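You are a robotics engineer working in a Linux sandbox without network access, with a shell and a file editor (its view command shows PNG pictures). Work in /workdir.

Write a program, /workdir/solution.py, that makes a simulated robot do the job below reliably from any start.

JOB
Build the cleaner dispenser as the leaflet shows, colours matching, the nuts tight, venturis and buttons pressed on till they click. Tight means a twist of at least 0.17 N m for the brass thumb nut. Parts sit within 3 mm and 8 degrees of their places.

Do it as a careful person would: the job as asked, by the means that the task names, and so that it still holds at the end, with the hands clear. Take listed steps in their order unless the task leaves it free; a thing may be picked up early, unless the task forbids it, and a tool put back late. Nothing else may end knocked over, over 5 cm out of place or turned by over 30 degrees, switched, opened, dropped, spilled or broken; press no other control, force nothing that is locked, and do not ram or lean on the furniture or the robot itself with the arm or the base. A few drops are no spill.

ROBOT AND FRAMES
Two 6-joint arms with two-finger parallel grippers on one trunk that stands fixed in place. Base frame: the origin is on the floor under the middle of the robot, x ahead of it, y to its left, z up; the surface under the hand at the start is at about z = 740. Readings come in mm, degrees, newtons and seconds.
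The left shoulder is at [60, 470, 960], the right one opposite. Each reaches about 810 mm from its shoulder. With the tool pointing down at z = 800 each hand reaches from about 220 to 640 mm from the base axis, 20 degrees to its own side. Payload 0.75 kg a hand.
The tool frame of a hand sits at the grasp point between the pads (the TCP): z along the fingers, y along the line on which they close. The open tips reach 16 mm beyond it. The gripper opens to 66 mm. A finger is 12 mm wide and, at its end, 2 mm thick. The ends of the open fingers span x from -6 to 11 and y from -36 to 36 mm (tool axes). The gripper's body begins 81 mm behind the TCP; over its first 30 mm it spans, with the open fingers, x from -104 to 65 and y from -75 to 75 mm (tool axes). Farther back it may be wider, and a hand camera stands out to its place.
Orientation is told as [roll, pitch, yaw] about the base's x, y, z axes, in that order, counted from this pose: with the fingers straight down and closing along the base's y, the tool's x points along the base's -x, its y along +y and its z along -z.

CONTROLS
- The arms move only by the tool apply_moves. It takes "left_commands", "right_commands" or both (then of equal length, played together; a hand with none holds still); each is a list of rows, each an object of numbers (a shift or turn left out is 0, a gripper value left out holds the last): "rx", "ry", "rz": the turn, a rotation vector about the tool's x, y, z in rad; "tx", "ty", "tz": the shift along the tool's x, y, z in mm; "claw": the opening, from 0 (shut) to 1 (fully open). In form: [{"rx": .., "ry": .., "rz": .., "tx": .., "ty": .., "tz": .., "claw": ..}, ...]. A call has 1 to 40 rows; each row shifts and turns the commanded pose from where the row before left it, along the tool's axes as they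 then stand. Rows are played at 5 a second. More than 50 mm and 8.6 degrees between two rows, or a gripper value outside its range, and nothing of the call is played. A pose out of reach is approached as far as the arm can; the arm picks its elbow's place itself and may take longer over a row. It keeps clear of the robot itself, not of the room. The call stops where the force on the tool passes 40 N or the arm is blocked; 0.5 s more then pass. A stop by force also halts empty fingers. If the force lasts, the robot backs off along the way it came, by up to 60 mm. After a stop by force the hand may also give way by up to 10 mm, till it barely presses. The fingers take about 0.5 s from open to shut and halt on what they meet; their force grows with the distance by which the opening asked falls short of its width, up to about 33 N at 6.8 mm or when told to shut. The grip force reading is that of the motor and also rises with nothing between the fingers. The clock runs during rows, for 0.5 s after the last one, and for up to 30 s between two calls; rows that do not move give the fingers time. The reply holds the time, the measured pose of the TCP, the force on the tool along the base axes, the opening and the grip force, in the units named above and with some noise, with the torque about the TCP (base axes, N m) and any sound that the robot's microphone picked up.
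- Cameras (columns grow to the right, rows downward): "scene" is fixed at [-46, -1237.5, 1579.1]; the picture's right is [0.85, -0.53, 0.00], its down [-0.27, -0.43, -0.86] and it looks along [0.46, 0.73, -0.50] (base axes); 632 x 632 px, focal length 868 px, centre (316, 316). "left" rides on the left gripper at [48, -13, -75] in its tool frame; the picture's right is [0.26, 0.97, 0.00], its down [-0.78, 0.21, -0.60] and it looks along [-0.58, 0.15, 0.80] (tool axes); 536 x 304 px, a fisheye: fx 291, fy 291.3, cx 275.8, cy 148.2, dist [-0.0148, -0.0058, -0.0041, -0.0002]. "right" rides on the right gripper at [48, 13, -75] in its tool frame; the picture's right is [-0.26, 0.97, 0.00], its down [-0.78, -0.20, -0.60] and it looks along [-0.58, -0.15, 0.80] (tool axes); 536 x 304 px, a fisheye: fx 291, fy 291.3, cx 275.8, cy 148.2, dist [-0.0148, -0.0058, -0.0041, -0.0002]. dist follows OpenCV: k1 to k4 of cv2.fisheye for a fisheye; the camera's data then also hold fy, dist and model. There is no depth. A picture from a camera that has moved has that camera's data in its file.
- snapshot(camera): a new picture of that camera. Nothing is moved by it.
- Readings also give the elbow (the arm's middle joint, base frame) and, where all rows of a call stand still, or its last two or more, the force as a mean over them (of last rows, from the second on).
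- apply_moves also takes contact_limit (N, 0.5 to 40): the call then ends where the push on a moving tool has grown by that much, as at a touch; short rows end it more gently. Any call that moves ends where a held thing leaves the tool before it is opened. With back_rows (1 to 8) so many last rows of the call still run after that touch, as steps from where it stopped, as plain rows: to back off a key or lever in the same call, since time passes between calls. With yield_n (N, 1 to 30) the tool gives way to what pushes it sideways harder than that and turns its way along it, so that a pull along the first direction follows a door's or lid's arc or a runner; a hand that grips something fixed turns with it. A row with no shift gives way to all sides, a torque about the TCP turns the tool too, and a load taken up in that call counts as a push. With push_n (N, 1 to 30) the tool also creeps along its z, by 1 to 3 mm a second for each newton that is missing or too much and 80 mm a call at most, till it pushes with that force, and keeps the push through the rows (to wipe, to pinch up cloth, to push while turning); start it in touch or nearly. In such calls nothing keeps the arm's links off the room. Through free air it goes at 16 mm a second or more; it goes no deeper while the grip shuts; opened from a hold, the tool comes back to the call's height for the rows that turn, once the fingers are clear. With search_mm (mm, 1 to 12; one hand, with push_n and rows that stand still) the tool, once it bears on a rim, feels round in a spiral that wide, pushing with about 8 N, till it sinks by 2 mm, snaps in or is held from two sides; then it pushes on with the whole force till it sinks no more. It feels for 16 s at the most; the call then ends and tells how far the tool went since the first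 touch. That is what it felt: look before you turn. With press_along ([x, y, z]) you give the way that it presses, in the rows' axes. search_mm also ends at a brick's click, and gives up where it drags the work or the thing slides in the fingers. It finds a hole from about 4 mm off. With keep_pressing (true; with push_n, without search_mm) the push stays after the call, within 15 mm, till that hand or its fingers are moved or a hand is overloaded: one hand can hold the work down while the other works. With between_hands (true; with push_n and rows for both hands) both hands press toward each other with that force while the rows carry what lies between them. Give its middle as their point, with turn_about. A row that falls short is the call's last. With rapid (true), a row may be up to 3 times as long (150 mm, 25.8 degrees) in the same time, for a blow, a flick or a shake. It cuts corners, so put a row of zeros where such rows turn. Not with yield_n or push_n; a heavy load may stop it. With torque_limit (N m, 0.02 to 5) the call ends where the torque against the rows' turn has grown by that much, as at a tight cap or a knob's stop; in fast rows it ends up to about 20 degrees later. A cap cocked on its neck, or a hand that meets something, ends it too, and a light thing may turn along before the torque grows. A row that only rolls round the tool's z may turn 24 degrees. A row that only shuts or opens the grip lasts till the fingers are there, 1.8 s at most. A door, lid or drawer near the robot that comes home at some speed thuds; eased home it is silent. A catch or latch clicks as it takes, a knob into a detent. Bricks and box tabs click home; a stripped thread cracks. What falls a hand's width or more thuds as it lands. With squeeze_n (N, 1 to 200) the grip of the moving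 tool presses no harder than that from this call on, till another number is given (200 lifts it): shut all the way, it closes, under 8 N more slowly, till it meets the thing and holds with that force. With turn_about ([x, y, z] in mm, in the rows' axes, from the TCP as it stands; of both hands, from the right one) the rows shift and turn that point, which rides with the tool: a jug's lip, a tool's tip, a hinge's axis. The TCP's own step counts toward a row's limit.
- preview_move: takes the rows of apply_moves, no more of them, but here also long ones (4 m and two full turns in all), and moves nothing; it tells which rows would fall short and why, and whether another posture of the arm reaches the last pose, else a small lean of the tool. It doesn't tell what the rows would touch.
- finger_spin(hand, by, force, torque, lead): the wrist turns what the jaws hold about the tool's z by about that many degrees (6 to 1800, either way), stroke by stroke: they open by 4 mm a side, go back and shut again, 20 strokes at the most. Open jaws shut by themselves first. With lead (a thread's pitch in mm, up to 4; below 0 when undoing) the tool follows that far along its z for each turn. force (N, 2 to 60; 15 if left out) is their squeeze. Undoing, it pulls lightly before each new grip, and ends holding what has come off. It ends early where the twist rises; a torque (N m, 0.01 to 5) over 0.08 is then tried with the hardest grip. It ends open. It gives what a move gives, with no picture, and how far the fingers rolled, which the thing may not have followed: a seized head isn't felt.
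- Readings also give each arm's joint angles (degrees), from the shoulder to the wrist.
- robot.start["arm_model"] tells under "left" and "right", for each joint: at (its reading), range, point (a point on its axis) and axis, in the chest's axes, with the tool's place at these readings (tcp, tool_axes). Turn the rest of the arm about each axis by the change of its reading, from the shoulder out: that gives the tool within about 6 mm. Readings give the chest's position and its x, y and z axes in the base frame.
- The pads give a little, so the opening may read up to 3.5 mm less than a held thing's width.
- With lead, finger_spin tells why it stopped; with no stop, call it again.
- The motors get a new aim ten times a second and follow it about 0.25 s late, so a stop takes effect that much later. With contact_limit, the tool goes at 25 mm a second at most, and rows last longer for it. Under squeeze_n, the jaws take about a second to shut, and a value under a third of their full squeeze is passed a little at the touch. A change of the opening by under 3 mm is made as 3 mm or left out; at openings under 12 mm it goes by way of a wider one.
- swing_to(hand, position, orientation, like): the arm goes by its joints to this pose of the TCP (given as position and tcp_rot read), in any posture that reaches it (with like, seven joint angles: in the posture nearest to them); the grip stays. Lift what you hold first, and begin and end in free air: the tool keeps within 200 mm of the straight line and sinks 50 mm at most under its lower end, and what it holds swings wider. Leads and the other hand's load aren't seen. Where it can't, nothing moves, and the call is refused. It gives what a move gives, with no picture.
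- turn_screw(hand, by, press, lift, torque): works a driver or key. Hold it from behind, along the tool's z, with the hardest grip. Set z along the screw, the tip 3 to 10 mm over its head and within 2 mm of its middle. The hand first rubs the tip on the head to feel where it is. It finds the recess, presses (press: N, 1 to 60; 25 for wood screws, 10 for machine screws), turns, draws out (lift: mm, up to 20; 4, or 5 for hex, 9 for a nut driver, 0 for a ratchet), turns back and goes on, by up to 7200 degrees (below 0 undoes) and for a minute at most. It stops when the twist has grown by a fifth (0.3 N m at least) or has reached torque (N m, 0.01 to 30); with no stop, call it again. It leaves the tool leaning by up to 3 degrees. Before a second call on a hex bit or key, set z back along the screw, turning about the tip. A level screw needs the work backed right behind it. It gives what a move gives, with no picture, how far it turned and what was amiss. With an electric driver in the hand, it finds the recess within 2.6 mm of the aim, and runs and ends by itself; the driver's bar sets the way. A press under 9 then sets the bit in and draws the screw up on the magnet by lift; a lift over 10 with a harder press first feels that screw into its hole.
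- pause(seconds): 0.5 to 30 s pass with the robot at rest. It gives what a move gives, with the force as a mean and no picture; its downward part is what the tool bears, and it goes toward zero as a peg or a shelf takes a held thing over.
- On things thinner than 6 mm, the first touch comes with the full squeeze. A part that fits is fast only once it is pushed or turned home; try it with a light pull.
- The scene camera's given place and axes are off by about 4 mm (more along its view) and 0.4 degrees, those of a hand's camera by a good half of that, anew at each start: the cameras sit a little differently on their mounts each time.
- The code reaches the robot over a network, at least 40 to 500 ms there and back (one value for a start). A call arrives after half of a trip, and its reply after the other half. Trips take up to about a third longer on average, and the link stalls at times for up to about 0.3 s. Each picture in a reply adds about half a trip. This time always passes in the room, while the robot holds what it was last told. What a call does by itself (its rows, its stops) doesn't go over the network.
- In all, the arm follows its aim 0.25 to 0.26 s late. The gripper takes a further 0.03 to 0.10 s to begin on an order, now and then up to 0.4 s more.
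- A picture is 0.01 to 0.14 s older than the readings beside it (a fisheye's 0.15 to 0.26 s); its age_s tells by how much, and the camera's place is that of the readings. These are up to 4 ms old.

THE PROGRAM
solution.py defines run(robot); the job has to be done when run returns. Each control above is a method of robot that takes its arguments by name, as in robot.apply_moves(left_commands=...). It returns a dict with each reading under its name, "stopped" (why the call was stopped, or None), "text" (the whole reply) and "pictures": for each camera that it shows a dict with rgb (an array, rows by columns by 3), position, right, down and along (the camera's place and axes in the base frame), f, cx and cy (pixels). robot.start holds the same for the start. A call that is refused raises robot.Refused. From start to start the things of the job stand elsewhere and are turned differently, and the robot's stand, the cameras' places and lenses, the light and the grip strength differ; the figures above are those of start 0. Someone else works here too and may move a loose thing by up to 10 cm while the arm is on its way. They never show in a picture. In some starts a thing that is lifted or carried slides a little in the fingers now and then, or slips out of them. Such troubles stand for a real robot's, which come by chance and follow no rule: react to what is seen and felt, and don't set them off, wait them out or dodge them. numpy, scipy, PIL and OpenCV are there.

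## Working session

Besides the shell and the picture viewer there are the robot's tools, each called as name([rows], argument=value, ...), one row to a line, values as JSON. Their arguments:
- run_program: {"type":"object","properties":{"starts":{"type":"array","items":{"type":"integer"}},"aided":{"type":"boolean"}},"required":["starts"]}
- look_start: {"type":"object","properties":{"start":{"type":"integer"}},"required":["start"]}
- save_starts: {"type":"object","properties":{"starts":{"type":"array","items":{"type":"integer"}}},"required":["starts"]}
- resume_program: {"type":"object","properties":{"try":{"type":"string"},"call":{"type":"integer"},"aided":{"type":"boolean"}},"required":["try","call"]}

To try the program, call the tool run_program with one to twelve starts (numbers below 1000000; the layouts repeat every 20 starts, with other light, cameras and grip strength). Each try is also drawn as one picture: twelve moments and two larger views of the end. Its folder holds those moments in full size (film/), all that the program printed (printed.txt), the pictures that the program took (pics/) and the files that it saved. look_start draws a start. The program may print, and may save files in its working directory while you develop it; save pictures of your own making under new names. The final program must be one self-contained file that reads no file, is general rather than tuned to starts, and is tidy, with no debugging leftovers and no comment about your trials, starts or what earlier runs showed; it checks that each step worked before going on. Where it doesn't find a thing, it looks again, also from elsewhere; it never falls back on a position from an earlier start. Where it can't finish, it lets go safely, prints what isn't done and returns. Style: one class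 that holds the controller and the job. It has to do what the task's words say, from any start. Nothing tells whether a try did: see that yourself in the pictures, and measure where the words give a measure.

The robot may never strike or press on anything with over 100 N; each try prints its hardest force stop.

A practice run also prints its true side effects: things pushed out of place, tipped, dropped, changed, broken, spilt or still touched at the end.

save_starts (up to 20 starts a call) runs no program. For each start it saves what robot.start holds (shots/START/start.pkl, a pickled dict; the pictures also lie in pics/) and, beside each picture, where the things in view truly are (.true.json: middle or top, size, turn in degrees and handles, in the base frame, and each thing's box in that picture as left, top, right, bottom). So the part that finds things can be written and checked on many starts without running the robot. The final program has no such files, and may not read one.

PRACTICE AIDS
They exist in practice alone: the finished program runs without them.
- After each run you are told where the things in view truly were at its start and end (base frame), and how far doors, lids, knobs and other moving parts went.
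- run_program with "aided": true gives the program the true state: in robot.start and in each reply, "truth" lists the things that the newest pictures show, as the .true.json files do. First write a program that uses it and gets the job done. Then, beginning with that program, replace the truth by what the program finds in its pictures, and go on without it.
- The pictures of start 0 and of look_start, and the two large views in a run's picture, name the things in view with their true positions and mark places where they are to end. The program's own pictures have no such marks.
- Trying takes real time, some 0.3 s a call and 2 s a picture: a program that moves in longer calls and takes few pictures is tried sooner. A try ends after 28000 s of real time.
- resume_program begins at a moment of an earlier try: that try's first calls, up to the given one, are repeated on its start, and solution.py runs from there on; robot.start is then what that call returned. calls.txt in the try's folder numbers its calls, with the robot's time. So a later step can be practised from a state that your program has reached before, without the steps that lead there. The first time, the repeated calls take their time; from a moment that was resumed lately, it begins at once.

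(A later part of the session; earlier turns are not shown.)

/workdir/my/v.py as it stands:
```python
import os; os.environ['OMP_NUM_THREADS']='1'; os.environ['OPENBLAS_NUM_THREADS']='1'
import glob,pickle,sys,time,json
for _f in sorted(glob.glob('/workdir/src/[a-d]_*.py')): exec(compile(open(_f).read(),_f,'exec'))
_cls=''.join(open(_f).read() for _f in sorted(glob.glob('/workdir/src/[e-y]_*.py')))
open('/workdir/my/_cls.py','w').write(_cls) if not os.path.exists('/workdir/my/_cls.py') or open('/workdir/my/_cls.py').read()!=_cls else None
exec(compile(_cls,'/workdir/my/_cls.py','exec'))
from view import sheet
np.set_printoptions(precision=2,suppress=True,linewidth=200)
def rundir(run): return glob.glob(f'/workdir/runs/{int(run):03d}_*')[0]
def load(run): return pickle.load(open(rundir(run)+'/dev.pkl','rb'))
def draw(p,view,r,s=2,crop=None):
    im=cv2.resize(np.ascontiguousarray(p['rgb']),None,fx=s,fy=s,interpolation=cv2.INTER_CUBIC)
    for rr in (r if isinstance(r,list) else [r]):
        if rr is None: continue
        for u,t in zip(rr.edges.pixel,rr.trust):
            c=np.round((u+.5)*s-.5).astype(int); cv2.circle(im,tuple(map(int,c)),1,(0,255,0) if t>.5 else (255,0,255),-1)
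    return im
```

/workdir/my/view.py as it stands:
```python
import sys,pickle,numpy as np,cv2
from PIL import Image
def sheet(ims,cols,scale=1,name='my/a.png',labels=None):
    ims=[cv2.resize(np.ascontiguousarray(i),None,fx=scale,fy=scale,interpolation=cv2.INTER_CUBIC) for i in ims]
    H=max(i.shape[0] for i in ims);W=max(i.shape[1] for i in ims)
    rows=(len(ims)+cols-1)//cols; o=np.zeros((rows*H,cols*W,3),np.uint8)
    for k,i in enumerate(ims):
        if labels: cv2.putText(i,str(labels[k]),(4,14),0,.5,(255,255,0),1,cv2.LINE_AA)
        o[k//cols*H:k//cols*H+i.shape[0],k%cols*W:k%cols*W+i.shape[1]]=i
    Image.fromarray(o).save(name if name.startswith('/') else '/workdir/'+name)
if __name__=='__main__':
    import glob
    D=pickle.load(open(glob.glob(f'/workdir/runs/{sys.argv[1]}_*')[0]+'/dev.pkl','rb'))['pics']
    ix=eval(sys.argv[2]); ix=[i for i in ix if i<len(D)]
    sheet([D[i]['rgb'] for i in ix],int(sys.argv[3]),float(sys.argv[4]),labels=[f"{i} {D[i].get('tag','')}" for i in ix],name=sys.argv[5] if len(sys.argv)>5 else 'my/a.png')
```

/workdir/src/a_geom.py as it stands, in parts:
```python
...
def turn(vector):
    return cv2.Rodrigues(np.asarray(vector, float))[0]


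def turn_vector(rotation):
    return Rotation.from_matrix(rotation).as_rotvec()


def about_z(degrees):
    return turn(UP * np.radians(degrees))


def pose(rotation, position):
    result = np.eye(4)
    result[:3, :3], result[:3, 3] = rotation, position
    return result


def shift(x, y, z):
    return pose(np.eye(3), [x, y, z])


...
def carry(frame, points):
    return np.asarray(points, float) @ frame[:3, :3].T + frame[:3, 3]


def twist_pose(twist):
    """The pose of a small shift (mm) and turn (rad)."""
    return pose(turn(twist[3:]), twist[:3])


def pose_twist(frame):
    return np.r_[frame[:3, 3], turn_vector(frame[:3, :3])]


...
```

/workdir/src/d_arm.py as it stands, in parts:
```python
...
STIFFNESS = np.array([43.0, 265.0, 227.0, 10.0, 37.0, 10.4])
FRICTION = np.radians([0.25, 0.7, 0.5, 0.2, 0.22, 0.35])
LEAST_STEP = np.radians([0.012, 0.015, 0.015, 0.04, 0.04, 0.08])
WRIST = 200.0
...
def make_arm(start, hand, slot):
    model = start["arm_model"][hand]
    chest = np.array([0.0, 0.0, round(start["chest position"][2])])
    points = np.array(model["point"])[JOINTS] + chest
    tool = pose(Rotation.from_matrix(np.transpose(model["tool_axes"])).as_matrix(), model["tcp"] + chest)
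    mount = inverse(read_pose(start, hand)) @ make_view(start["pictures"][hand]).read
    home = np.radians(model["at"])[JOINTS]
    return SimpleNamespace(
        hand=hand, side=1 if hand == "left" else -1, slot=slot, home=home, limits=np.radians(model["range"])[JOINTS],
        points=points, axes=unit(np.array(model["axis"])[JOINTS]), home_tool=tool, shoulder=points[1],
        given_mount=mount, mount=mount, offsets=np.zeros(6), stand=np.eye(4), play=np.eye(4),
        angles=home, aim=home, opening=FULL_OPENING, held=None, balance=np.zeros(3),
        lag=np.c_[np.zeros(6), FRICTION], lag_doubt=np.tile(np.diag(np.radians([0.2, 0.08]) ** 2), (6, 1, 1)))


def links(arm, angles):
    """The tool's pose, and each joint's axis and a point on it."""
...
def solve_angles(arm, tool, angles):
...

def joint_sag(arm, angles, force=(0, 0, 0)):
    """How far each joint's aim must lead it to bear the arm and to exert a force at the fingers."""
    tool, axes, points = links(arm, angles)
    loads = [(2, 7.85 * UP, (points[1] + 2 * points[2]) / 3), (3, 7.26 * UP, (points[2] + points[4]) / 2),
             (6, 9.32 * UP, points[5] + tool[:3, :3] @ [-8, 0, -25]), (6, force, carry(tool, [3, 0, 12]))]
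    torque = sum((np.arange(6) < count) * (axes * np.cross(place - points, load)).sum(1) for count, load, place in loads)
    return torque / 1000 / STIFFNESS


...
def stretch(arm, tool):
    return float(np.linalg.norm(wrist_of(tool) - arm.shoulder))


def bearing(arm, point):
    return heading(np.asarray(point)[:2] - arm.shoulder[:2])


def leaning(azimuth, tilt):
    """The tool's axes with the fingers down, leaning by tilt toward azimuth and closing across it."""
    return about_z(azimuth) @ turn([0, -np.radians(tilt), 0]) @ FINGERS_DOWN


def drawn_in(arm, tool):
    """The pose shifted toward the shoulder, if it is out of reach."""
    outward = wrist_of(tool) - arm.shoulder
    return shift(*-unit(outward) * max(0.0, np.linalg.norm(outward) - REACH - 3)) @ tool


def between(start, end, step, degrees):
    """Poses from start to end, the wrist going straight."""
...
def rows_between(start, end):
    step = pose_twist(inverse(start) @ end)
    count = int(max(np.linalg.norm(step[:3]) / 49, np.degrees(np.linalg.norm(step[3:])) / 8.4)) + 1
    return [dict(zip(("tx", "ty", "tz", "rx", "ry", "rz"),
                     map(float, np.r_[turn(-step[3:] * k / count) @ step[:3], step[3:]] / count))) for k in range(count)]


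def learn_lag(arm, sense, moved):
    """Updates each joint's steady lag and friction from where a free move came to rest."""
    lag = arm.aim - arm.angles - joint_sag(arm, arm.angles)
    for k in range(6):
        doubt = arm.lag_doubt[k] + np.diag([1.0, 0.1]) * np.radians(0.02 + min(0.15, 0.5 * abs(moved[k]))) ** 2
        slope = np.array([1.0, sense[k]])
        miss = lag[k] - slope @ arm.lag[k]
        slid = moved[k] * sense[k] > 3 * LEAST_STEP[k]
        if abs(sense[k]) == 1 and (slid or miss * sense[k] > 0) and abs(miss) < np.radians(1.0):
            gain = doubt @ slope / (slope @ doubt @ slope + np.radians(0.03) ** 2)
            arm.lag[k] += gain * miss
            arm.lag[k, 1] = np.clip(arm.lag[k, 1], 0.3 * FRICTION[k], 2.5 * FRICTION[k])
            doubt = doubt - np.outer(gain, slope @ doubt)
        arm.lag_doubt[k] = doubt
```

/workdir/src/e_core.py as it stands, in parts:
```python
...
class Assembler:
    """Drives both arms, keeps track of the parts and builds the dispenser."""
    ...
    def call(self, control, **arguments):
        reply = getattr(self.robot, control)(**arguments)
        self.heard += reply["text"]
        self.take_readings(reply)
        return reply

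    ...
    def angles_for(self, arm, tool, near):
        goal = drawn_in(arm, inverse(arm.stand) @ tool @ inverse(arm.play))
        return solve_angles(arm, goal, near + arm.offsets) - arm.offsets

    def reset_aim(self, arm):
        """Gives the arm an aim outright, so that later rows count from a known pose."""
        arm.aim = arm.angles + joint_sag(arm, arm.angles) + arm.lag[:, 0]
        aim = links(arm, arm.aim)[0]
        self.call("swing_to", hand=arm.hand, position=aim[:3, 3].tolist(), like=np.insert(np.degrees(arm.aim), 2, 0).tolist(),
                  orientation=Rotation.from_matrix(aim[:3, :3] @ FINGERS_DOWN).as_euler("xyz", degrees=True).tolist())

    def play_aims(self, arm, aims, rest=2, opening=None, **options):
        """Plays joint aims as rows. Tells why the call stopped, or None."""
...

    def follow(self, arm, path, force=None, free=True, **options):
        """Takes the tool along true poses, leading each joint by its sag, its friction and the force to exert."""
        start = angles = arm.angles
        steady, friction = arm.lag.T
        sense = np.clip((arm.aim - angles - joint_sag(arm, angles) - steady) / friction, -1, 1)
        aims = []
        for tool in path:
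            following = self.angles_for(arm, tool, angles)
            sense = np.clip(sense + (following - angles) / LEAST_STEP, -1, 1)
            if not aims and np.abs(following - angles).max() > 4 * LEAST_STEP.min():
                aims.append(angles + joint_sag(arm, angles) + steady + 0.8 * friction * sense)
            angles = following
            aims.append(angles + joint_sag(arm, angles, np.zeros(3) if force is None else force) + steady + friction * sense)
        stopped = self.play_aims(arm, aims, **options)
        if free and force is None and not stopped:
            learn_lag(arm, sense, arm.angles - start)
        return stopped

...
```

run_program(starts=[4], aided=true)

```text
start 4: the program ran to its end; ended at 98 s after 51 calls; force stops 0; side effects: none; picture: runs/014_start4/film.png
truly, at the start (base frame, mm): dispenser chassis middle [520.0, -13.0, 771.0], turned -81.0 degrees; red piston middle [558.0, 241.0, 770.0], turned 121.0 degrees; yellow metering tip middle [705.0, 256.0, 758.0], turned 99.0 degrees; return spring middle [463.0, -244.0, 751.0], turned 70.0 degrees; blue piston middle [611.0, 349.0, 770.0], turned 93.0 degrees; purple metering tip middle [693.0, 335.0, 758.0], turned 99.0 degrees; return spring middle [376.0, -225.0, 751.0], turned 54.0 degrees; green piston middle [618.0, 216.0, 770.0], turned 65.0 degrees; orange metering tip middle [699.0, 296.0, 758.0], turned 99.0 degrees; return spring middle [384.0, -339.0, 751.0], turned 129.0 degrees; valve cover middle [693.0, -371.0, 747.0], turned -82.0 degrees; venturi middle [359.0, 134.0, 756.0], turned -51.0 degrees; red push button middle [510.0, -384.0, 749.0], turned 101.0 degrees; venturi middle [462.0, 236.0, 756.0], turned -111.0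 degrees; blue push button middle [597.0, -285.0, 749.0], turned 76.0 degrees; venturi middle [503.0, 306.0, 756.0], turned -84.0 degrees
truly, at the end (base frame, mm): dispenser chassis middle [520.0, -13.0, 771.0], turned -81.0 degrees; red piston middle [558.0, 241.0, 770.0], turned 121.0 degrees; yellow metering tip middle [705.0, 256.0, 758.0], turned 99.0 degrees; return spring middle [463.0, -244.0, 751.0], turned 70.0 degrees; blue piston middle [611.0, 349.0, 770.0], turned 93.0 degrees; purple metering tip middle [693.0, 335.0, 758.0], turned 99.0 degrees; return spring middle [376.0, -225.0, 751.0], turned 54.0 degrees; green piston middle [618.0, 216.0, 770.0], turned 65.0 degrees; orange metering tip middle [699.0, 296.0, 758.0], turned 99.0 degrees; return spring middle [384.0, -339.0, 751.0], turned 129.0 degrees; valve cover middle [693.0, -371.0, 747.0], turned -82.0 degrees; venturi middle [359.0, 134.0, 756.0], turned -51.0 degrees; red push button middle [510.0, -384.0, 749.0], turned 101.0 degrees; venturi middle [462.0, 236.0, 756.0], turned -111.0 degrees; blue push button middle [597.0, -285.0, 749.0], turned 76.0 degrees; venturi middle [503.0, 306.0, 756.0], turned -84.0 degrees
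8] 2.3 [-9.29, -0.43] -0.11 [34.99 70.34 77.01]
ry [562.3, 892.9] 2.2 [-8.78, -0.49] -0.07 [34.97 70.35 76.92]
ry [563.0, 892.5] 2.3 [-9.49, -0.33] -0.06 [35.21 70.   77.13]
ry [563.2, 892.5] 2.2 [-6.28, 0.19] 0.05 [35.18 70.05 77.  ]
ry [562.6, 893.5] 2.5 [-9.02, -0.44] -0.12 [35.22 69.79 77.52]
ry [562.8, 893.3] 2.5 [-7.33, 0.14] 0.09 [35.28 69.74 77.53]
ry [563.0, 893.3] 2.5 [-5.77, 0.56] 0.09 [35.32 69.66 77.56]
ry [563.0, 893.2] 2.5 [-1.32, 1.11] 0.09 [35.32 69.67 77.54]
ry [563.1, 893.1] 2.5 [-1.45, 0.37] 0.12 [35.35 69.65 77.54]
ry [563.4, 892.7] 2.5 [-1.39, 0.57] 0.09 [35.44 69.57 77.53]
ry [563.0, 892.6] 2.7 [-7.96, -0.32] 0.0 [35.51 69.47 77.76]
ry [563.2, 892.7] 2.7 [-6.7, 0.08] -0.04 [35.54 69.39 77.81]
ry [563.3, 892.7] 2.7 [-6.13, 0.09] -0.04 [35.57 69.35 77.82]
ry [563.5, 892.7] 2.7 [-5.67, -0.07] -0.03 [35.61 69.28 77.86]
ry [563.6, 892.7] 2.7 [-5.05, 0.37] -0.01 [35.63 69.24 77.87]
ry [563.3, 892.6] 2.9 [-7.5, -0.38] -0.08 [35.72 69.1  78.12]
ry [563.5, 892.7] 2.9 [-6.81, -0.28] -0.07 [35.76 69.02 78.16]
tx [539.6, 886.3] 3.6 [9.84, -1.08] 0.09 [31.8  77.26 74.58]
tx [539.6, 886.4] 3.6 [9.46, -0.55] 0.06 [31.79 77.25 74.59]
tx [538.6, 885.9] 3.7 [8.73, -1.26] -0.01 [31.7  77.52 74.52]
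tx [538.5, 886.1] 3.7 [9.3, -1.02] 0.03 [31.67 77.53 74.54]
tx [538.3, 886.2] 3.7 [8.57, -1.04] 0.05 [31.62 77.59 74.52]
tx [538.2, 886.4] 3.7 [8.14, -1.2] 0.04 [31.59 77.61 74.54]
tx [538.2, 886.4] 3.6 [9.34, -0.84] 0.09 [31.52 77.72 74.39]
tx [538.2, 886.4] 3.6 [8.48, -0.6] 0.08 [31.52 77.72 74.39]
tx [538.1, 886.5] 3.6 [7.98, -0.77] 0.08 [31.5  77.75 74.39]
tx [537.9, 886.6] 3.6 [8.63, -0.86] 0.07 [31.45 77.8  74.38]
tx [537.8, 886.7] 3.6 [7.97, -0.89] 0.06 [31.43 77.83 74.38]
tx [537.8, 886.6] 3.5 [8.63, -0.19] 0.09 [31.36 77.95 74.22]
tx [537.7, 886.7] 3.5 [7.91, -0.78] 0.1 [31.34 77.98 74.22]
tx [537.5, 886.8] 3.5 [7.47, -0.75] 0.07 [31.29 78.04 74.21]
tx [537.4, 886.8] 3.5 [7.78, -0.69] 0.07 [31.27 78.07 74.2 ]
tx [537.1, 886.6] 3.5 [8.61, -0.57] 0.11 [31.23 78.19 74.12]
tx [536.8, 886.7] 3.5 [6.92, -1.27] -0.02 [31.17 78.28 74.1 ]
tx [536.7, 886.9] 3.5 [6.33, -1.49] 0.0 [31.13 78.29 74.11]
tx [536.6, 887.1] 3.5 [5.88, -1.32] -0.01 [31.1  78.31 74.13]
tx [536.3, 886.9] 3.5 [8.84, -0.86] 0.06 [31.06 78.42 74.06]
tx [536.0, 887.0] 3.5 [8.86, -0.95] 0.0 [30.99 78.52 74.03]
tx [535.9, 887.1] 3.5 [7.15, -1.35] -0.03 [30.97 78.54 74.03]
tx [535.8, 887.3] 3.5 [6.19, -1.59] -0.06 [30.93 78.56 74.05]
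tx [535.5, 887.2] 3.5 [8.64, -0.46] 0.07 [30.88 78.66 73.99]
```

```bash
cd /workdir; python3 - <<'E'
import re
s=open('src/d_arm.py').read()
s=s.replace("FRICTION = np.radians([0.25, 0.7, 0.5, 0.2, 0.22, 0.35])\nLEAST_STEP = np.radians([0.012, 0.015, 0.015, 0.04, 0.04, 0.08])",
"FRICTION = np.radians([0.24, 0.8, 0.5, 0.12, 0.15, 0.38])\nLEAST_STEP = np.radians([0.04, 0.05, 0.08, 0.1, 0.1, 0.15])")
a=s.index("def learn_lag")
s=s[:a]+'''def learn_lag(arm, sense, moved):
    """Updates each joint's steady lag and friction from where a free move came to rest."""
    lag = arm.aim - arm.angles - joint_sag(arm, arm.angles)
    for k in range(6):
        doubt = arm.lag_doubt[k] + np.diag([1.0, 0.05]) * np.radians(0.02 + min(0.1, 0.3 * abs(moved[k]))) ** 2
        slope = np.array([1.0, sense[k]])
        miss = lag[k] - slope @ arm.lag[k]
        if abs(sense[k]) == 1 and abs(miss) < np.radians(1.2):
            gain = doubt @ slope / (slope @ doubt @ slope + (2.5 * LEAST_STEP[k]) ** 2)
            arm.lag[k] += gain * miss
            arm.lag[k, 1] = np.clip(arm.lag[k, 1], 0.3 * FRICTION[k], 2.5 * FRICTION[k])
            doubt = doubt - np.outer(gain, slope @ doubt)
        arm.lag_doubt[k] = doubt


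'''
s=s.replace("np.diag(np.radians([0.2, 0.08]) ** 2)","np.diag(np.radians([0.2, 0.1]) ** 2)")
open('src/d_arm.py','w').write(s)
s=open('src/e_core.py').read()
a=s.index("    def follow")
s=s[:a]+'''    def lead(self, arm, paths, force=(0, 0, 0)):
        """The joint aims for paths of true poses: each joint is led by its sag, its friction and the force to exert."""
        angles, aims = arm.angles, []
        steady, friction = arm.lag.T
        for path in paths:
            steps = [angles]
            for tool in path:
                steps.append(self.angles_for(arm, tool, steps[-1]))
            for k, angles in enumerate(steps):
                ahead = steps[min(k + 2, len(path))] - steps[max(0, min(k - 1, len(path) - 3))]
                sense = np.sign(ahead) * np.clip(np.abs(ahead) / LEAST_STEP - 1, 0, 1)
                aims.append(angles + steady + (friction * sense if k else 0.7 * friction * sense)
                            + joint_sag(arm, angles, force if k else (0, 0, 0)))
        return aims, sense

    def glide(self, arm, *waypoints, step=30.0, free=True, force=(0, 0, 0), **options):
        start, corners = arm.angles, (self.tool(arm),) + waypoints
        paths = [between(a, b, step, 7.0) for a, b in zip(corners, corners[1:])]
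        paths[-1][-1:] = between(([corners[-2]] + paths[-1])[-2], corners[-1], step / 3, 2.5)
        aims, sense = self.lead(arm, paths, force)
        stopped = self.play_aims(arm, aims, **options)
        if free and not stopped:
            learn_lag(arm, sense, arm.angles - start)
        return stopped

    def align(self, arm, goal, within=0.5, at=(0, 0, 15)):
        """Comes down to a pose again and again from the same side, shifting the aim by what was missed."""
        side = about_z(bearing(arm, goal[:3, 3])) @ [-2.5, 2.0, 0]
        aims, _ = self.lead(arm, [[shift(*side + 12 * UP) @ goal], [shift(0, 0, z) @ goal for z in (9, 6)],
                                  [shift(0, 0, z) @ goal for z in (4, 2, 0)]])
        for attempt in range(7):
            self.play_aims(arm, aims, rest=3)
            miss = carry(goal, at) - carry(self.tool(arm), at)
            self.trace.append(miss@about_z(bearing(arm, goal[:3, 3])))
            if np.linalg.norm(miss * [1, 1, 0.3]) <= within * (1 + 0.1 * attempt):
                break
            aims = aims[1:] if attempt == 0 else aims
            aims = [shifted_aim(arm, aim, miss * (0.6 if attempt else 1.0)) for aim in aims]

    def sink(self, arm, depth, step=2.0, **options):
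        """Goes on straight down from an aligned pose; the aim's orientation stays as it is."""
        count = int(depth / step) + 1
        return self.play_aims(arm, [shifted_aim(arm, arm.aim, -UP * depth * (k + 1) / count) for k in range(count)], **options)

    def set_fingers(self, arm, opening, **options):
        return self.play_aims(arm, [], rest=4, opening=opening, **options)

'''
open('src/e_core.py','w').write(s)
s=open('src/d_arm.py').read()
s=s.replace("def joint_sag(",'''def shifted_aim(arm, aim, vector):
    return solve_angles(arm, shift(*vector) @ links(arm, aim)[0], aim)


def joint_sag(''')
open('src/d_arm.py','w').write(s)
E
cat > solution.py <<'E'
import sys; sys.path.insert(0,'/workdir/my')
from v import *
def run(robot):
    J=Assembler(robot); rng=np.random.default_rng(0); np.set_printoptions(precision=1)
    for arm in J.arms:
        J.reset_aim(arm)
        for p,tilt,az in (([330,arm.side*200,880],0,.5),([300,arm.side*-30,850],0,0),([330,arm.side*-130,850],30,1),([660,arm.side*330,860],25,1)):
            for k in range(3):
                G=drawn_in(arm,pose(leaning(bearing(arm,p)*az,tilt),p+rng.normal(size=3)*4)); A=about_z(bearing(arm,p))
                J.glide(arm,shift(*rng.normal(size=2)*30,50)@G); J.glide(arm,shift(0,0,12)@G); e0=(G[:3,3]+12*UP-J.tool(arm)[:3,3])@A
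                J.trace=[]; J.align(arm,G); o=[]; T=J.tool(arm); rot=np.degrees(turn_vector(T[:3,:3]@G[:3,:3].T)@A)
                for z in (4,8,16):
                    J.sink(arm,max(4,z/2)); o.append((carry(G,[0,0,15])-z*UP-carry(J.tool(arm),[0,0,15]))@A)
                print(arm.hand[0],round(stretch(arm,G)),e0,'|',*J.trace,'rot',rot,'| sink',*o)
        print(np.degrees(arm.lag.T)*100)
        J.glide(arm,pose(leaning(0,0),[280,arm.side*350,950]))
E
```

```text
(no output)
```

run_program(starts=[4], aided=true)

```text
start 4: the program ran to its end; ended at 669 s after 260 calls; force stops 0; side effects: none; picture: runs/015_start4/film.png
truly, at the start (base frame, mm): dispenser chassis middle [520.0, -13.0, 771.0], turned -81.0 degrees; red piston middle [558.0, 241.0, 770.0], turned 121.0 degrees; yellow metering tip middle [705.0, 256.0, 758.0], turned 99.0 degrees; return spring middle [463.0, -244.0, 751.0], turned 70.0 degrees; blue piston middle [611.0, 349.0, 770.0], turned 93.0 degrees; purple metering tip middle [693.0, 335.0, 758.0], turned 99.0 degrees; return spring middle [376.0, -225.0, 751.0], turned 54.0 degrees; green piston middle [618.0, 216.0, 770.0], turned 65.0 degrees; orange metering tip middle [699.0, 296.0, 758.0], turned 99.0 degrees; return spring middle [384.0, -339.0, 751.0], turned 129.0 degrees; valve cover middle [693.0, -371.0, 747.0], turned -82.0 degrees; venturi middle [359.0, 134.0, 756.0], turned -51.0 degrees; red push button middle [510.0, -384.0, 749.0], turned 101.0 degrees; venturi middle [462.0, 236.0, 756.0], turned -111.0 degrees; blue push button middle [597.0, -285.0, 749.0], turned 76.0 degrees; venturi middle [503.0, 306.0, 756.0], turned -84.0 degrees
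truly, at the end (base frame, mm): dispenser chassis middle [520.0, -13.0, 771.0], turned -81.0 degrees; red piston middle [558.0, 241.0, 770.0], turned 121.0 degrees; yellow metering tip middle [705.0, 256.0, 758.0], turned 99.0 degrees; return spring middle [463.0, -244.0, 751.0], turned 70.0 degrees; blue piston middle [611.0, 349.0, 770.0], turned 93.0 degrees; purple metering tip middle [693.0, 335.0, 758.0], turned 99.0 degrees; return spring middle [376.0, -225.0, 751.0], turned 54.0 degrees; green piston middle [618.0, 216.0, 770.0], turned 65.0 degrees; orange metering tip middle [699.0, 296.0, 758.0], turned 99.0 degrees; return spring middle [384.0, -339.0, 751.0], turned 129.0 degrees; valve cover middle [693.0, -371.0, 747.0], turned -82.0 degrees; venturi middle [359.0, 134.0, 756.0], turned -51.0 degrees; red push button middle [510.0, -384.0, 749.0], turned 101.0 degrees; venturi middle [462.0, 236.0, 756.0], turned -111.0 degrees; blue push button middle [597.0, -285.0, 749.0], turned 76.0 degrees; venturi middle [503.0, 306.0, 756.0], turned -84.0 degrees
 [ 158.8  454.5 -226.2] rot [ -59.1  -55.1 -100.5] | sink [ 158.7  458.5 -229.1] [ 159.5  461.2 -231.7] [ 161.1  467.2 -219.9]
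[[ -1.   63.8  37.1   0.  -19.6   8.8]
 [ 23.6  63.7  53.9  12.   15.   32.5]]
r 398 [-0.6  1.2 -1.5] | [-0.7  1.5 -0.6] [-0.1 -1.1  0.7] [1.1 0.3 0.7] [-1.1  1.  -0.8] [-0.5 -0.6  0.2] [-0.2  0.2 -0.5] rot [-0.2 -0.1  0.2] | sink [-0.8  0.2 -0.4] [-0.3  0.2 -0.5] [-0.6  0.2 -0.1]
r 405 [-0.7 -1.1  0.4] | [-1.2 -0.3 -0.3] [-0.3 -0.  -0.1] rot [-0.  -0.3  0.3] | sink [1.3 0.1 1.9] [0.5 0.2 0.8] [-0.5  0.2 -1.5]
r 403 [-1.5  0.7 -2.5] | [ 0.2 -0.4 -0.9] rot [-0.1 -0.1  0.2] | sink [-0.  -0.4 -1. ] [-0.1 -0.3 -0.5] [-0.7 -0.4 -0.8]
r 558 [ 0.1  0.8 -2.4] | [-0.1  0.9 -6.1] [1.1 0.6 3.7] [-1.7  0.8 -1.7] [-0.7  0.1 -1.3] [-0.7  0.1 -1. ] [ 0.9 -1.2  2.1] [ 0.6  0.5 -0.3] rot [-0.3 -0.   0.1] | sink [-0.6  0.4 -1.7] [-1.3  0.8 -2. ] [-1.5  0.5 -2. ]
r 560 [-0.6  1.6 -5.1] | [-0.2  1.5 -3.7] [ 0.5 -0.   1.4] [-1.2 -0.3 -1.1] [ 0.3 -0.   0.6] rot [-0.4 -0.3  0.2] | sink [1.1 0.3 0.8] [ 0.3  0.3 -0.3] [ 0.1  0.1 -0.9]
r 566 [0.7 2.  1.9] | [ 0.5  1.2 -4.1] [-0.2 -0.5  1.8] [ 1.2 -0.2  2. ] [-0.9  1.  -1. ] [-0.4 -0.7 -1.1] [-0.1  0.7  0.6] [ 0.  -0.5  0.8] rot [-0.2  0.1  0.1] | sink [-1.  -0.4 -1.7] [-1.2 -0.5 -1.2] [-0.5 -0.3 -1.7]
r 567 [-2.5  0.2 -7.1] | [-1.2 -0.1 -3.2] [-0.5 -0.9  0.6] [0.5 0.4 0.8] [0.7 0.6 0.8] [0.7 0.4 1.2] [-0.5  0.4 -1.5] [ 0.6 -1.1  0.5] rot [ 0.2 -0.3  0. ] | sink [-0.1 -1.2  0.7] [-0.1 -1.1 -0.4] [ 0.  -1.   1.1]
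r 564 [ 0.4  0.4 -0.4] | [-2.  -0.3 -3.9] [ 0.6 -0.8  0.2] [-1.5 -0.3 -0.1] [ 0.6  0.7 -0.6] [1.3 1.  2.5] [ 0.4  0.2 -1.4] rot [ 0.1 -0.5  0.1] | sink [ 0.1  0.3 -1.7] [-0.4  0.3 -1.2] [-0.4  0.3 -1.9]
r 566 [-1.8  0.6  0.7] | [-0.6 -0.2  0.5] [-0.6 -0.6 -0.9] [ 1.2 -0.4  1.5] [-1.6 -0.6 -3.5] [2.2 0.1 3.2] [-1.   0.  -0.8] [-0.8 -0.2 -0.6] rot [ 0.3 -0.1  0.2] | sink [-1.2 -0.2 -2.7] [-1.6 -0.1 -2.7] [-2.  -0.2 -3.2]
r 533 [ 0.8 -2.  -1.4] | [-0.9 -2.  -2.7] [-0.2 -1.   2. ] [-1.1  0.1 -0.1] [ 0.3  0.2 -0.8] rot [ 0.3 -0.6  0.1] | sink [0.8 0.5 0. ] [ 0.8  0.4 -0.8] [ 0.7  0.4 -1.2]
r 536 [-0.9 -0.5 -0.7] | [-0.1 -1.6 -1.1] [-1.4 -0.3 -1.8] [-0.8  1.3 -0.6] [ 0.6  1.  -0. ] [-0.1 -1.  -0.6] [ 0.5 -0.2  0.4] rot [-0.1 -0.2  0.2] | sink [ 0.1 -0.3 -0.9] [ 0.  -0.3 -0.5] [-0.3 -0.2 -0.9]
r 537 [ 0.5 -0.9 -0.2] | [-0.3 -0.6 -2.3] [ 0.  -0.4  0.2] rot [-0.  -0.2 -0. ] | sink [-0.3 -0.4 -0.2] [ 0.2 -0.3  0.5] [ 0.4 -0.4  0.2]
[[ -6.3   7.8 219.8  11.6 -68.7  -5.2]
 [ 25.5  71.6  26.4   9.8  12.   39.4]]
```

```bash
cd /workdir; head -13 runs/015_start4/printed.txt | tr -s ' '
```

```text
l 402 [-0.8 -1.1 -1.1] | [ 0.1 -1.4 -0.1] [0. 1.2 0.3] [-0.9 0.8 -0.1] [-0.1 1. -0. ] [ 0.4 -0.7 -0.5] [ 1. -1.4 -0.3] [-0. 0.5 0.2] rot [ 0.3 -0.2 0. ] | sink [-0.8 0.4 -0. ] [-0.5 0.5 0.1] [-0.4 0.4 -0.2]
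l 399 [-0.7 0.6 0.7] | [-0.3 0. -0.4] rot [ 0.1 -0.1 -0.2] | sink [ 0.8 -0.5 -0.9] [-0.2 -0.4 -0.1] [-0.2 -0.1 -1.2]
l 396 [1.7 0.8 0.5] | [-1.4 0.2 -0.9] [ 1.2 -2. 0.3] [ 0.2 0.1 -0.5] rot [ 0.2 -0.3 0.1] | sink [-0.1 0.3 -0.3] [ 0. 0.3 -0.7] [-0.6 0.3 -0.9]
l 562 [ 12.7 -14.9 -29.4] | [ 12. -18.1 -28.3] [ 9.8 -11.9 -20.6] [ 9.5 -11.9 -20.7] [ 9.1 -11.5 -20.9] [ 9. -11.4 -20.9] [ 8.9 -11.4 -20.8] [ 8.8 -11.2 -20.8] rot [ 0.4 -0.5 -0.2] | sink [ 7.4 -11.3 -23. ] [ 6.3 -11.3 -23.2] [ 5.4 -11. -26.1]
l 556 [ 42.3 -62.8 -119.4] | [ 45.4 -64.1 -112.9] [ 0.5 0.6 -2.2] [ 0.1 0.9 -0.4] [1.3 0.6 2.3] [-0.3 0.9 -1.1] [-1.1 0.6 -1.6] [1.1 0.3 3.8] rot [ 0.5 -0.7 -0.1] | sink [0.5 0.1 0.1] [-0.5 -0.2 0. ] [-1. -0.2 -0.3]
l 564 [ 41.2 -63.5 -122. ] | [ 44.5 -63.7 -115.6] [ 9.8 -12.6 -30.9] [ 8.7 -6.9 -22.3] [ 8.5 -6.8 -22.5] [ 7.6 -1.8 -19.6] [ 8. -0.1 -8.9] [ 8.9 0.5 -3.6] rot [ 0.3 -3. 0.2] | sink [ 9.5 0.3 -4.3] [ 9.1 0.1 -5.5] [10.6 0.1 -5. ]
l 561 [ 87.7 -130.8 -317.4] | [ 89.4 -130.1 -333.6] [ 75.4 -10.3 -48.6] [ 78.7 -8.2 -39.7] [ 79.2 -12.1 -35.6] [ 79.4 -10.1 -33.6] [ 79.1 -11.6 -34.1] [ 78.1 -11.9 -33.6] rot [-3.8 -6.8 -4.2] | sink [ 78.6 -12.6 -33.2] [ 77.9 -12.7 -33.8] [ 78. -13.1 -33.9]
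l 564 [ 139.9 -165.8 -366.2] | [ 140. -165. -382.6] [119.9 -33. -96.2] [126.5 -25.9 -75.1] [129.9 -21.3 -65.5] [129.7 -24.3 -63.1] [130. -25.8 -60.6] [129.8 -25.3 -61. ] rot [-5.7 -8.4 -5.3] | sink [128.9 -25.5 -62.6] [127.8 -25.8 -63.4] [129.2 -26.4 -64.4]
l 555 [ 192.8 -197.7 -413.8] | [ 192.6 -197.5 -429. ] [ 149.4 -33.2 -148.1] [ 156.1 -29.8 -110. ] [159.2 -30.8 -96. ] [158.6 -33. -90. ] [158.9 -33.3 -86.4] [158.8 -34.4 -84.6] rot [ -8.6 -14.2 -7.7] | sink [157.8 -35.1 -87.8] [156.8 -35.6 -88.6] [157. -36. -89.1]
l 537 [ 168.7 10.8 -426.2] | [ 170.3 17.8 -442.4] [ 105.8 193.4 -153.4] [ 41.8 137.4 -83.3] [ -0.5 85.4 -39.4] [-24.1 48.9 -10.7] [-31.1 20.4 18.9] [-27.7 -2.2 18.4] rot [-21.2 -20.5 -44.5] | sink [-28.3 -2.9 14.4] [-29.5 -3.5 10.8] [-30. -1. 10.1]
l 540 [ 97.2 11.4 -305.9] | [ 100.6 24.7 -319.4] [ 78.8 267.4 -162.6] [ 12.9 271.4 -130.2] [ 12.5 271.3 -129.7] [ 11.8 271.3 -129.1] [ 10.3 270.1 -123. ] [ 8.8 268.5 -121. ] rot [-40.6 -37.5 -76.6] | sink [ 13.3 267.5 -108.1] [ 13. 267.3 -110.5] [ 16. 269.4 -113.2]
l 539 [ 250.1 100.9 -268.6] | [ 264. 113.8 -294. ] [ 282.4 347. -279.4] [ 185.5 441.5 -236.9] [ 160.3 453.7 -229.8] [ 159.7 454. -226.8] [ 159.1 454.3 -226.3] [ 158.8 454.5 -226.2] rot [ -59.1 -55.1 -100.5] | sink [ 158.7 458.5 -229.1] [ 159.5 461.2 -231.7] [ 161.1 467.2 -219.9]
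[[ -1. 63.8 37.1 0. -19.6 8.8]
```

```bash
cd /workdir; cat > solution.py <<'E'
import sys; sys.path.insert(0,'/workdir/my')
from v import *
def run(robot):
    J=Assembler(robot); arm=J.right; J.reset_aim(arm)
    P=np.array([560,-470,880.]); G=pose(leaning(0,0),P)
    def rows(rs):
        r=J.call('apply_moves',right_commands=rs+[dict(tx=0.)]*3); return (*np.round(np.array(r['right_position'])-P,1).tolist(),r['right_tcp_rot'][1])
    A=pose(turn([.01,.03,.02]),[3,4,-25.]); I=np.eye(4); B=pose(np.eye(3),[3,4,-25.])
    def cyc(A): 
        H=twist_pose(pose_twist(A)/3); return rows_between(I,A)+rows_between(I,I)+rows_between(A,H)+rows_between(H,I)
    for name,X,n,N in (('shift',B,1,10),('turn',A,1,12),('turn8',A,8,6)):
        J.glide(arm,G); J.reset_aim(arm)
        print(name,*[rows(cyc(X)*n) for k in range(N)])
    J.glide(arm,G); J.reset_aim(arm)
    print(robot.apply_moves(right_commands=[dict(tx=-45.)]*6)['text'][:500])
E
```

```text
(no output)
```

run_program(starts=[4], aided=true)

```text
start 4: the program ran to its end; ended at 116 s after 38 calls; force stops 0; side effects: none; picture: runs/016_start4/film.png
truly, at the start (base frame, mm): dispenser chassis middle [520.0, -13.0, 771.0], turned -81.0 degrees; red piston middle [558.0, 241.0, 770.0], turned 121.0 degrees; yellow metering tip middle [705.0, 256.0, 758.0], turned 99.0 degrees; return spring middle [463.0, -244.0, 751.0], turned 70.0 degrees; blue piston middle [611.0, 349.0, 770.0], turned 93.0 degrees; purple metering tip middle [693.0, 335.0, 758.0], turned 99.0 degrees; return spring middle [376.0, -225.0, 751.0], turned 54.0 degrees; green piston middle [618.0, 216.0, 770.0], turned 65.0 degrees; orange metering tip middle [699.0, 296.0, 758.0], turned 99.0 degrees;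 return spring middle [384.0, -339.0, 751.0], turned 129.0 degrees; valve cover middle [693.0, -371.0, 747.0], turned -82.0 degrees; venturi middle [359.0, 134.0, 756.0], turned -51.0 degrees; red push button middle [510.0, -384.0, 749.0], turned 101.0 degrees; venturi middle [462.0, 236.0, 756.0], turned -111.0 degrees; blue push button middle [597.0, -285.0, 749.0], turned 76.0 degrees; venturi middle [503.0, 306.0, 756.0], turned -84.0 degrees
truly, at the end (base frame, mm): dispenser chassis middle [520.0, -13.0, 771.0], turned -81.0 degrees; red piston middle [558.0, 241.0, 770.0], turned 121.0 degrees; return spring middle [463.0, -244.0, 751.0], turned 70.0 degrees; return spring middle [376.0, -225.0, 751.0], turned 54.0 degrees; return spring middle [384.0, -339.0, 751.0], turned 129.0 degrees; valve cover middle [693.0, -371.0, 747.0], turned -82.0 degrees; venturi middle [359.0, 134.0, 756.0], turned -51.0 degrees; red push button middle [510.0, -384.0, 749.0], turned 101.0 degrees; venturi middle [462.0, 236.0, 756.0], turned -111.0 degrees; blue push button middle [597.0, -285.0, 749.0], turned 76.0 degrees; venturi middle [503.0, 306.0, 756.0], turned -84.0 degrees; green push button middle [420.0, -221.0, 749.0], turned 85.0 degrees; brass thumb nut middle [585.0, -210.0, 747.0], turned 92.0 degrees; brass thumb nut middle [599.0, -371.0, 747.0], turned 105.0 degrees
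shift (7.0, 1.7, 19.1, -2.4) (7.5, 2.0, 19.3, -2.4) (6.9, 1.9, 18.9, -2.4) (7.1, 1.3, 19.2, -2.3) (6.8, 0.7, 19.6, -2.4) (7.1, 0.7, 19.2, -2.4) (6.4, 0.9, 20.1, -2.3) (6.2, 0.8, 18.6, -2.1) (8.6, 0.9, 19.6, -2.4) (8.0, 1.0, 19.3, -2.4)
turn (4.6, 4.5, 8.5, -1.8) (4.6, 2.8, 10.0, -1.7) (5.4, 3.6, 10.7, -1.9) (3.6, 3.6, 9.3, -1.5) (6.1, 3.4, 12.1, -2.0) (6.9, 3.3, 13.3, -2.0) (4.7, 4.1, 9.0, -1.7) (4.8, 4.3, 9.1, -1.7) (4.4, 2.9, 8.4, -1.8) (6.0, 3.7, 10.7, -2.0) (5.8, 2.8, 10.9, -1.9) (6.2, 3.0, 11.9, -1.9)
turn8 (4.7, 1.0, 12.4, -1.3) (5.4, 2.2, 15.2, -1.4) (6.5, 1.0, 16.5, -1.5) (6.4, 1.5, 15.2, -1.6) (7.8, 1.0, 16.3, -1.5) (6.8, 1.5, 15.2, -1.3)
time: 115.7
left_position: [325.0, 719.0, 1069.3]
left_tcp_rot: [-1.1, 1.2, 0.3]
left_contact_force: [-0.5, 1.2, 0.0]
left_torque: [0.02, 0.0, 0.04]
left_gripper_width: 66.0
left_gripper_force: 0.1
left_joint angles: [-43.2, 1.9, 0.0, 86.0, -0.1, 93.8, -43.0]
left_elbow: [110.9, 518.0, 1258.0]
right_position: [654.1, -470.0, 887.1]
right_tcp_rot: [0.0, -0.8, -0.6]
right_contact_force: [-8.6, 0.0, -0.4]
right_torque: [-0.05, -0.1, -0.02]
right_gripper_width: 66.0
right_gripper_force: 0.1
right_jo
```

```bash
cd /workdir; cat > solution.py <<'E'
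import sys; sys.path.insert(0,'/workdir/my')
from v import *
def run(robot):
    J=Assembler(robot); arm=J.right; J.reset_aim(arm); rng=np.random.default_rng(0)
    P=np.array([620,-470,860.]); G=pose(leaning(10,0),P)
    def swing(aim):
        A=links(arm,aim)[0]; arm.aim=aim
        return J.call("swing_to", hand=arm.hand, position=A[:3, 3].tolist(), like=np.insert(np.degrees(aim), 2, 0).tolist(),orientation=Rotation.from_matrix(A[:3, :3] @ FINGERS_DOWN).as_euler("xyz", degrees=True).tolist())
    J.glide(arm,G); q=J.angles_for(arm,G,arm.angles); s=np.array([1,1,1,1,-1,1.])
    goal=q+joint_sag(arm,q)+FRICTION*s; lead=goal-s*(2*FRICTION+np.radians([.5,1.2,.6,.5,1.,.5]))
    for name,sh in (('swing',0),('swing',1),('rows',0),('rows',1),('rowsonly',1)):
        E=[]; swing(goal); t0=time.time()
        for k in range(8):
            d=rng.normal(size=3)*sh; a,b=shifted_aim(arm,lead,d),shifted_aim(arm,goal,d); down=[a+(b-a)*f for f in (.3,.55,.75,.9,1)]
            if name=='swing': swing(a); swing(b); J.call('pause',seconds=.5)
            elif name=='rows': swing(a); J.play_aims(arm,down,rest=3)
            else: J.play_aims(arm,[a,a,a]+down,rest=3)
            E.append(np.r_[J.tool(arm)[:3,3]-P-d,np.degrees(arm.angles-shifted_aim(arm,q,d))])
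        print(name,sh,np.mean(E,0),np.std(E,0),np.array(E)[:,0],f'{(time.time()-t0)/8:.1f}s')
    print(robot.apply_moves(right_commands=[dict(tx=-45.)]*6)['text'][-400:])
E
```

```text
(no output)
```

run_program(starts=[4], aided=true)

```text
start 4: the program ran to its end; ended at 153 s after 96 calls; force stops 0; side effects: none; picture: runs/017_start4/film.png
truly, at the start (base frame, mm): dispenser chassis middle [520.0, -13.0, 771.0], turned -81.0 degrees; red piston middle [558.0, 241.0, 770.0], turned 121.0 degrees; yellow metering tip middle [705.0, 256.0, 758.0], turned 99.0 degrees; return spring middle [463.0, -244.0, 751.0], turned 70.0 degrees; blue piston middle [611.0, 349.0, 770.0], turned 93.0 degrees; purple metering tip middle [693.0, 335.0, 758.0], turned 99.0 degrees; return spring middle [376.0, -225.0, 751.0], turned 54.0 degrees; green piston middle [618.0, 216.0, 770.0], turned 65.0 degrees; orange metering tip middle [699.0, 296.0, 758.0], turned 99.0 degrees; return spring middle [384.0, -339.0, 751.0], turned 129.0 degrees; valve cover middle [693.0, -371.0, 747.0], turned -82.0 degrees; venturi middle [359.0, 134.0, 756.0], turned -51.0 degrees; red push button middle [510.0, -384.0, 749.0], turned 101.0 degrees; venturi middle [462.0, 236.0, 756.0], turned -111.0 degrees; blue push button middle [597.0, -285.0, 749.0], turned 76.0 degrees; venturi middle [503.0, 306.0, 756.0], turned -84.0 degrees
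truly, at the end (base frame, mm): dispenser chassis middle [520.0, -13.0, 771.0], turned -81.0 degrees; red piston middle [558.0, 241.0, 770.0], turned 121.0 degrees; return spring middle [463.0, -244.0, 751.0], turned 70.0 degrees; blue piston middle [611.0, 349.0, 770.0], turned 93.0 degrees; return spring middle [376.0, -225.0, 751.0], turned 54.0 degrees; return spring middle [384.0, -339.0, 751.0], turned 129.0 degrees; valve cover middle [693.0, -371.0, 747.0], turned -82.0 degrees; venturi middle [359.0, 134.0, 756.0], turned -51.0 degrees; red push button middle [510.0, -384.0, 749.0], turned 101.0 degrees; venturi middle [462.0, 236.0, 756.0], turned -111.0 degrees; blue push button middle [597.0, -285.0, 749.0], turned 76.0 degrees; venturi middle [503.0, 306.0, 756.0], turned -84.0 degrees; green push button middle [420.0, -221.0, 749.0], turned 85.0 degrees; brass thumb nut middle [585.0, -210.0, 747.0], turned 92.0 degrees; brass thumb nut middle [599.0, -371.0, 747.0], turned 105.0 degrees
swing 0 [ 3.1   0.67  8.53  0.03 -0.72 -0.29  0.1  -0.18 -0.02] [0.25 0.37 0.71 0.05 0.17 0.29 0.09 0.24 0.13] [3.6 3.  2.9 3.1 3.2 3.  3.3 2.7] 2.0s
swing 1 [ 3.08  0.78  8.75  0.06 -0.77 -0.22  0.07 -0.24 -0.05] [0.28 0.25 0.47 0.04 0.17 0.26 0.07 0.23 0.05] [3.1  2.92 3.61 3.46 2.75 3.01 2.85 2.91] 2.0s
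rows 0 [ 2.62  0.29  8.   -0.03 -0.89  0.15  0.16 -0.51 -0.04] [0.6  0.57 0.82 0.09 0.15 0.22 0.12 0.19 0.14] [3.1 1.3 2.7 2.6 2.2 2.9 2.8 3.4] 2.0s
rows 1 [ 2.7   0.06  7.76 -0.03 -0.75 -0.07  0.1  -0.32 -0.06] [0.9  0.34 1.1  0.06 0.15 0.25 0.08 0.22 0.08] [3.9  3.12 2.75 2.83 2.28 3.6  0.79 2.34] 2.0s
rowsonly 1 [ 1.94  0.85  6.47  0.06 -0.72  0.12  0.08 -0.36  0.09] [1.57 0.63 2.07 0.06 0.21 0.28 0.02 0.31 0.18] [ 3.74 -0.4   1.06  0.58  3.85  3.59  0.61  2.47] 1.7s
r_force: 0.1
right_joint angles: [0.6, 67.3, 0.0, 14.2, 0.1, 97.8, -9.5]
right_elbow: [359.8, -466.9, 1021.0]
right hand out of reach, approached as far as the arm can: row 1 (row 1: the arm is stretched; short by 9.0 mm and 0.0 degrees)
right joints allow a turn about the tool's z of: [180.0, -160.0]
chest position: [0.1, 0.2, 960.0]
chest axes: [[1.0, 0.0, 0.0], [0.0, 1.0, 0.0], [0.0, 0.0, 1.0]]
```

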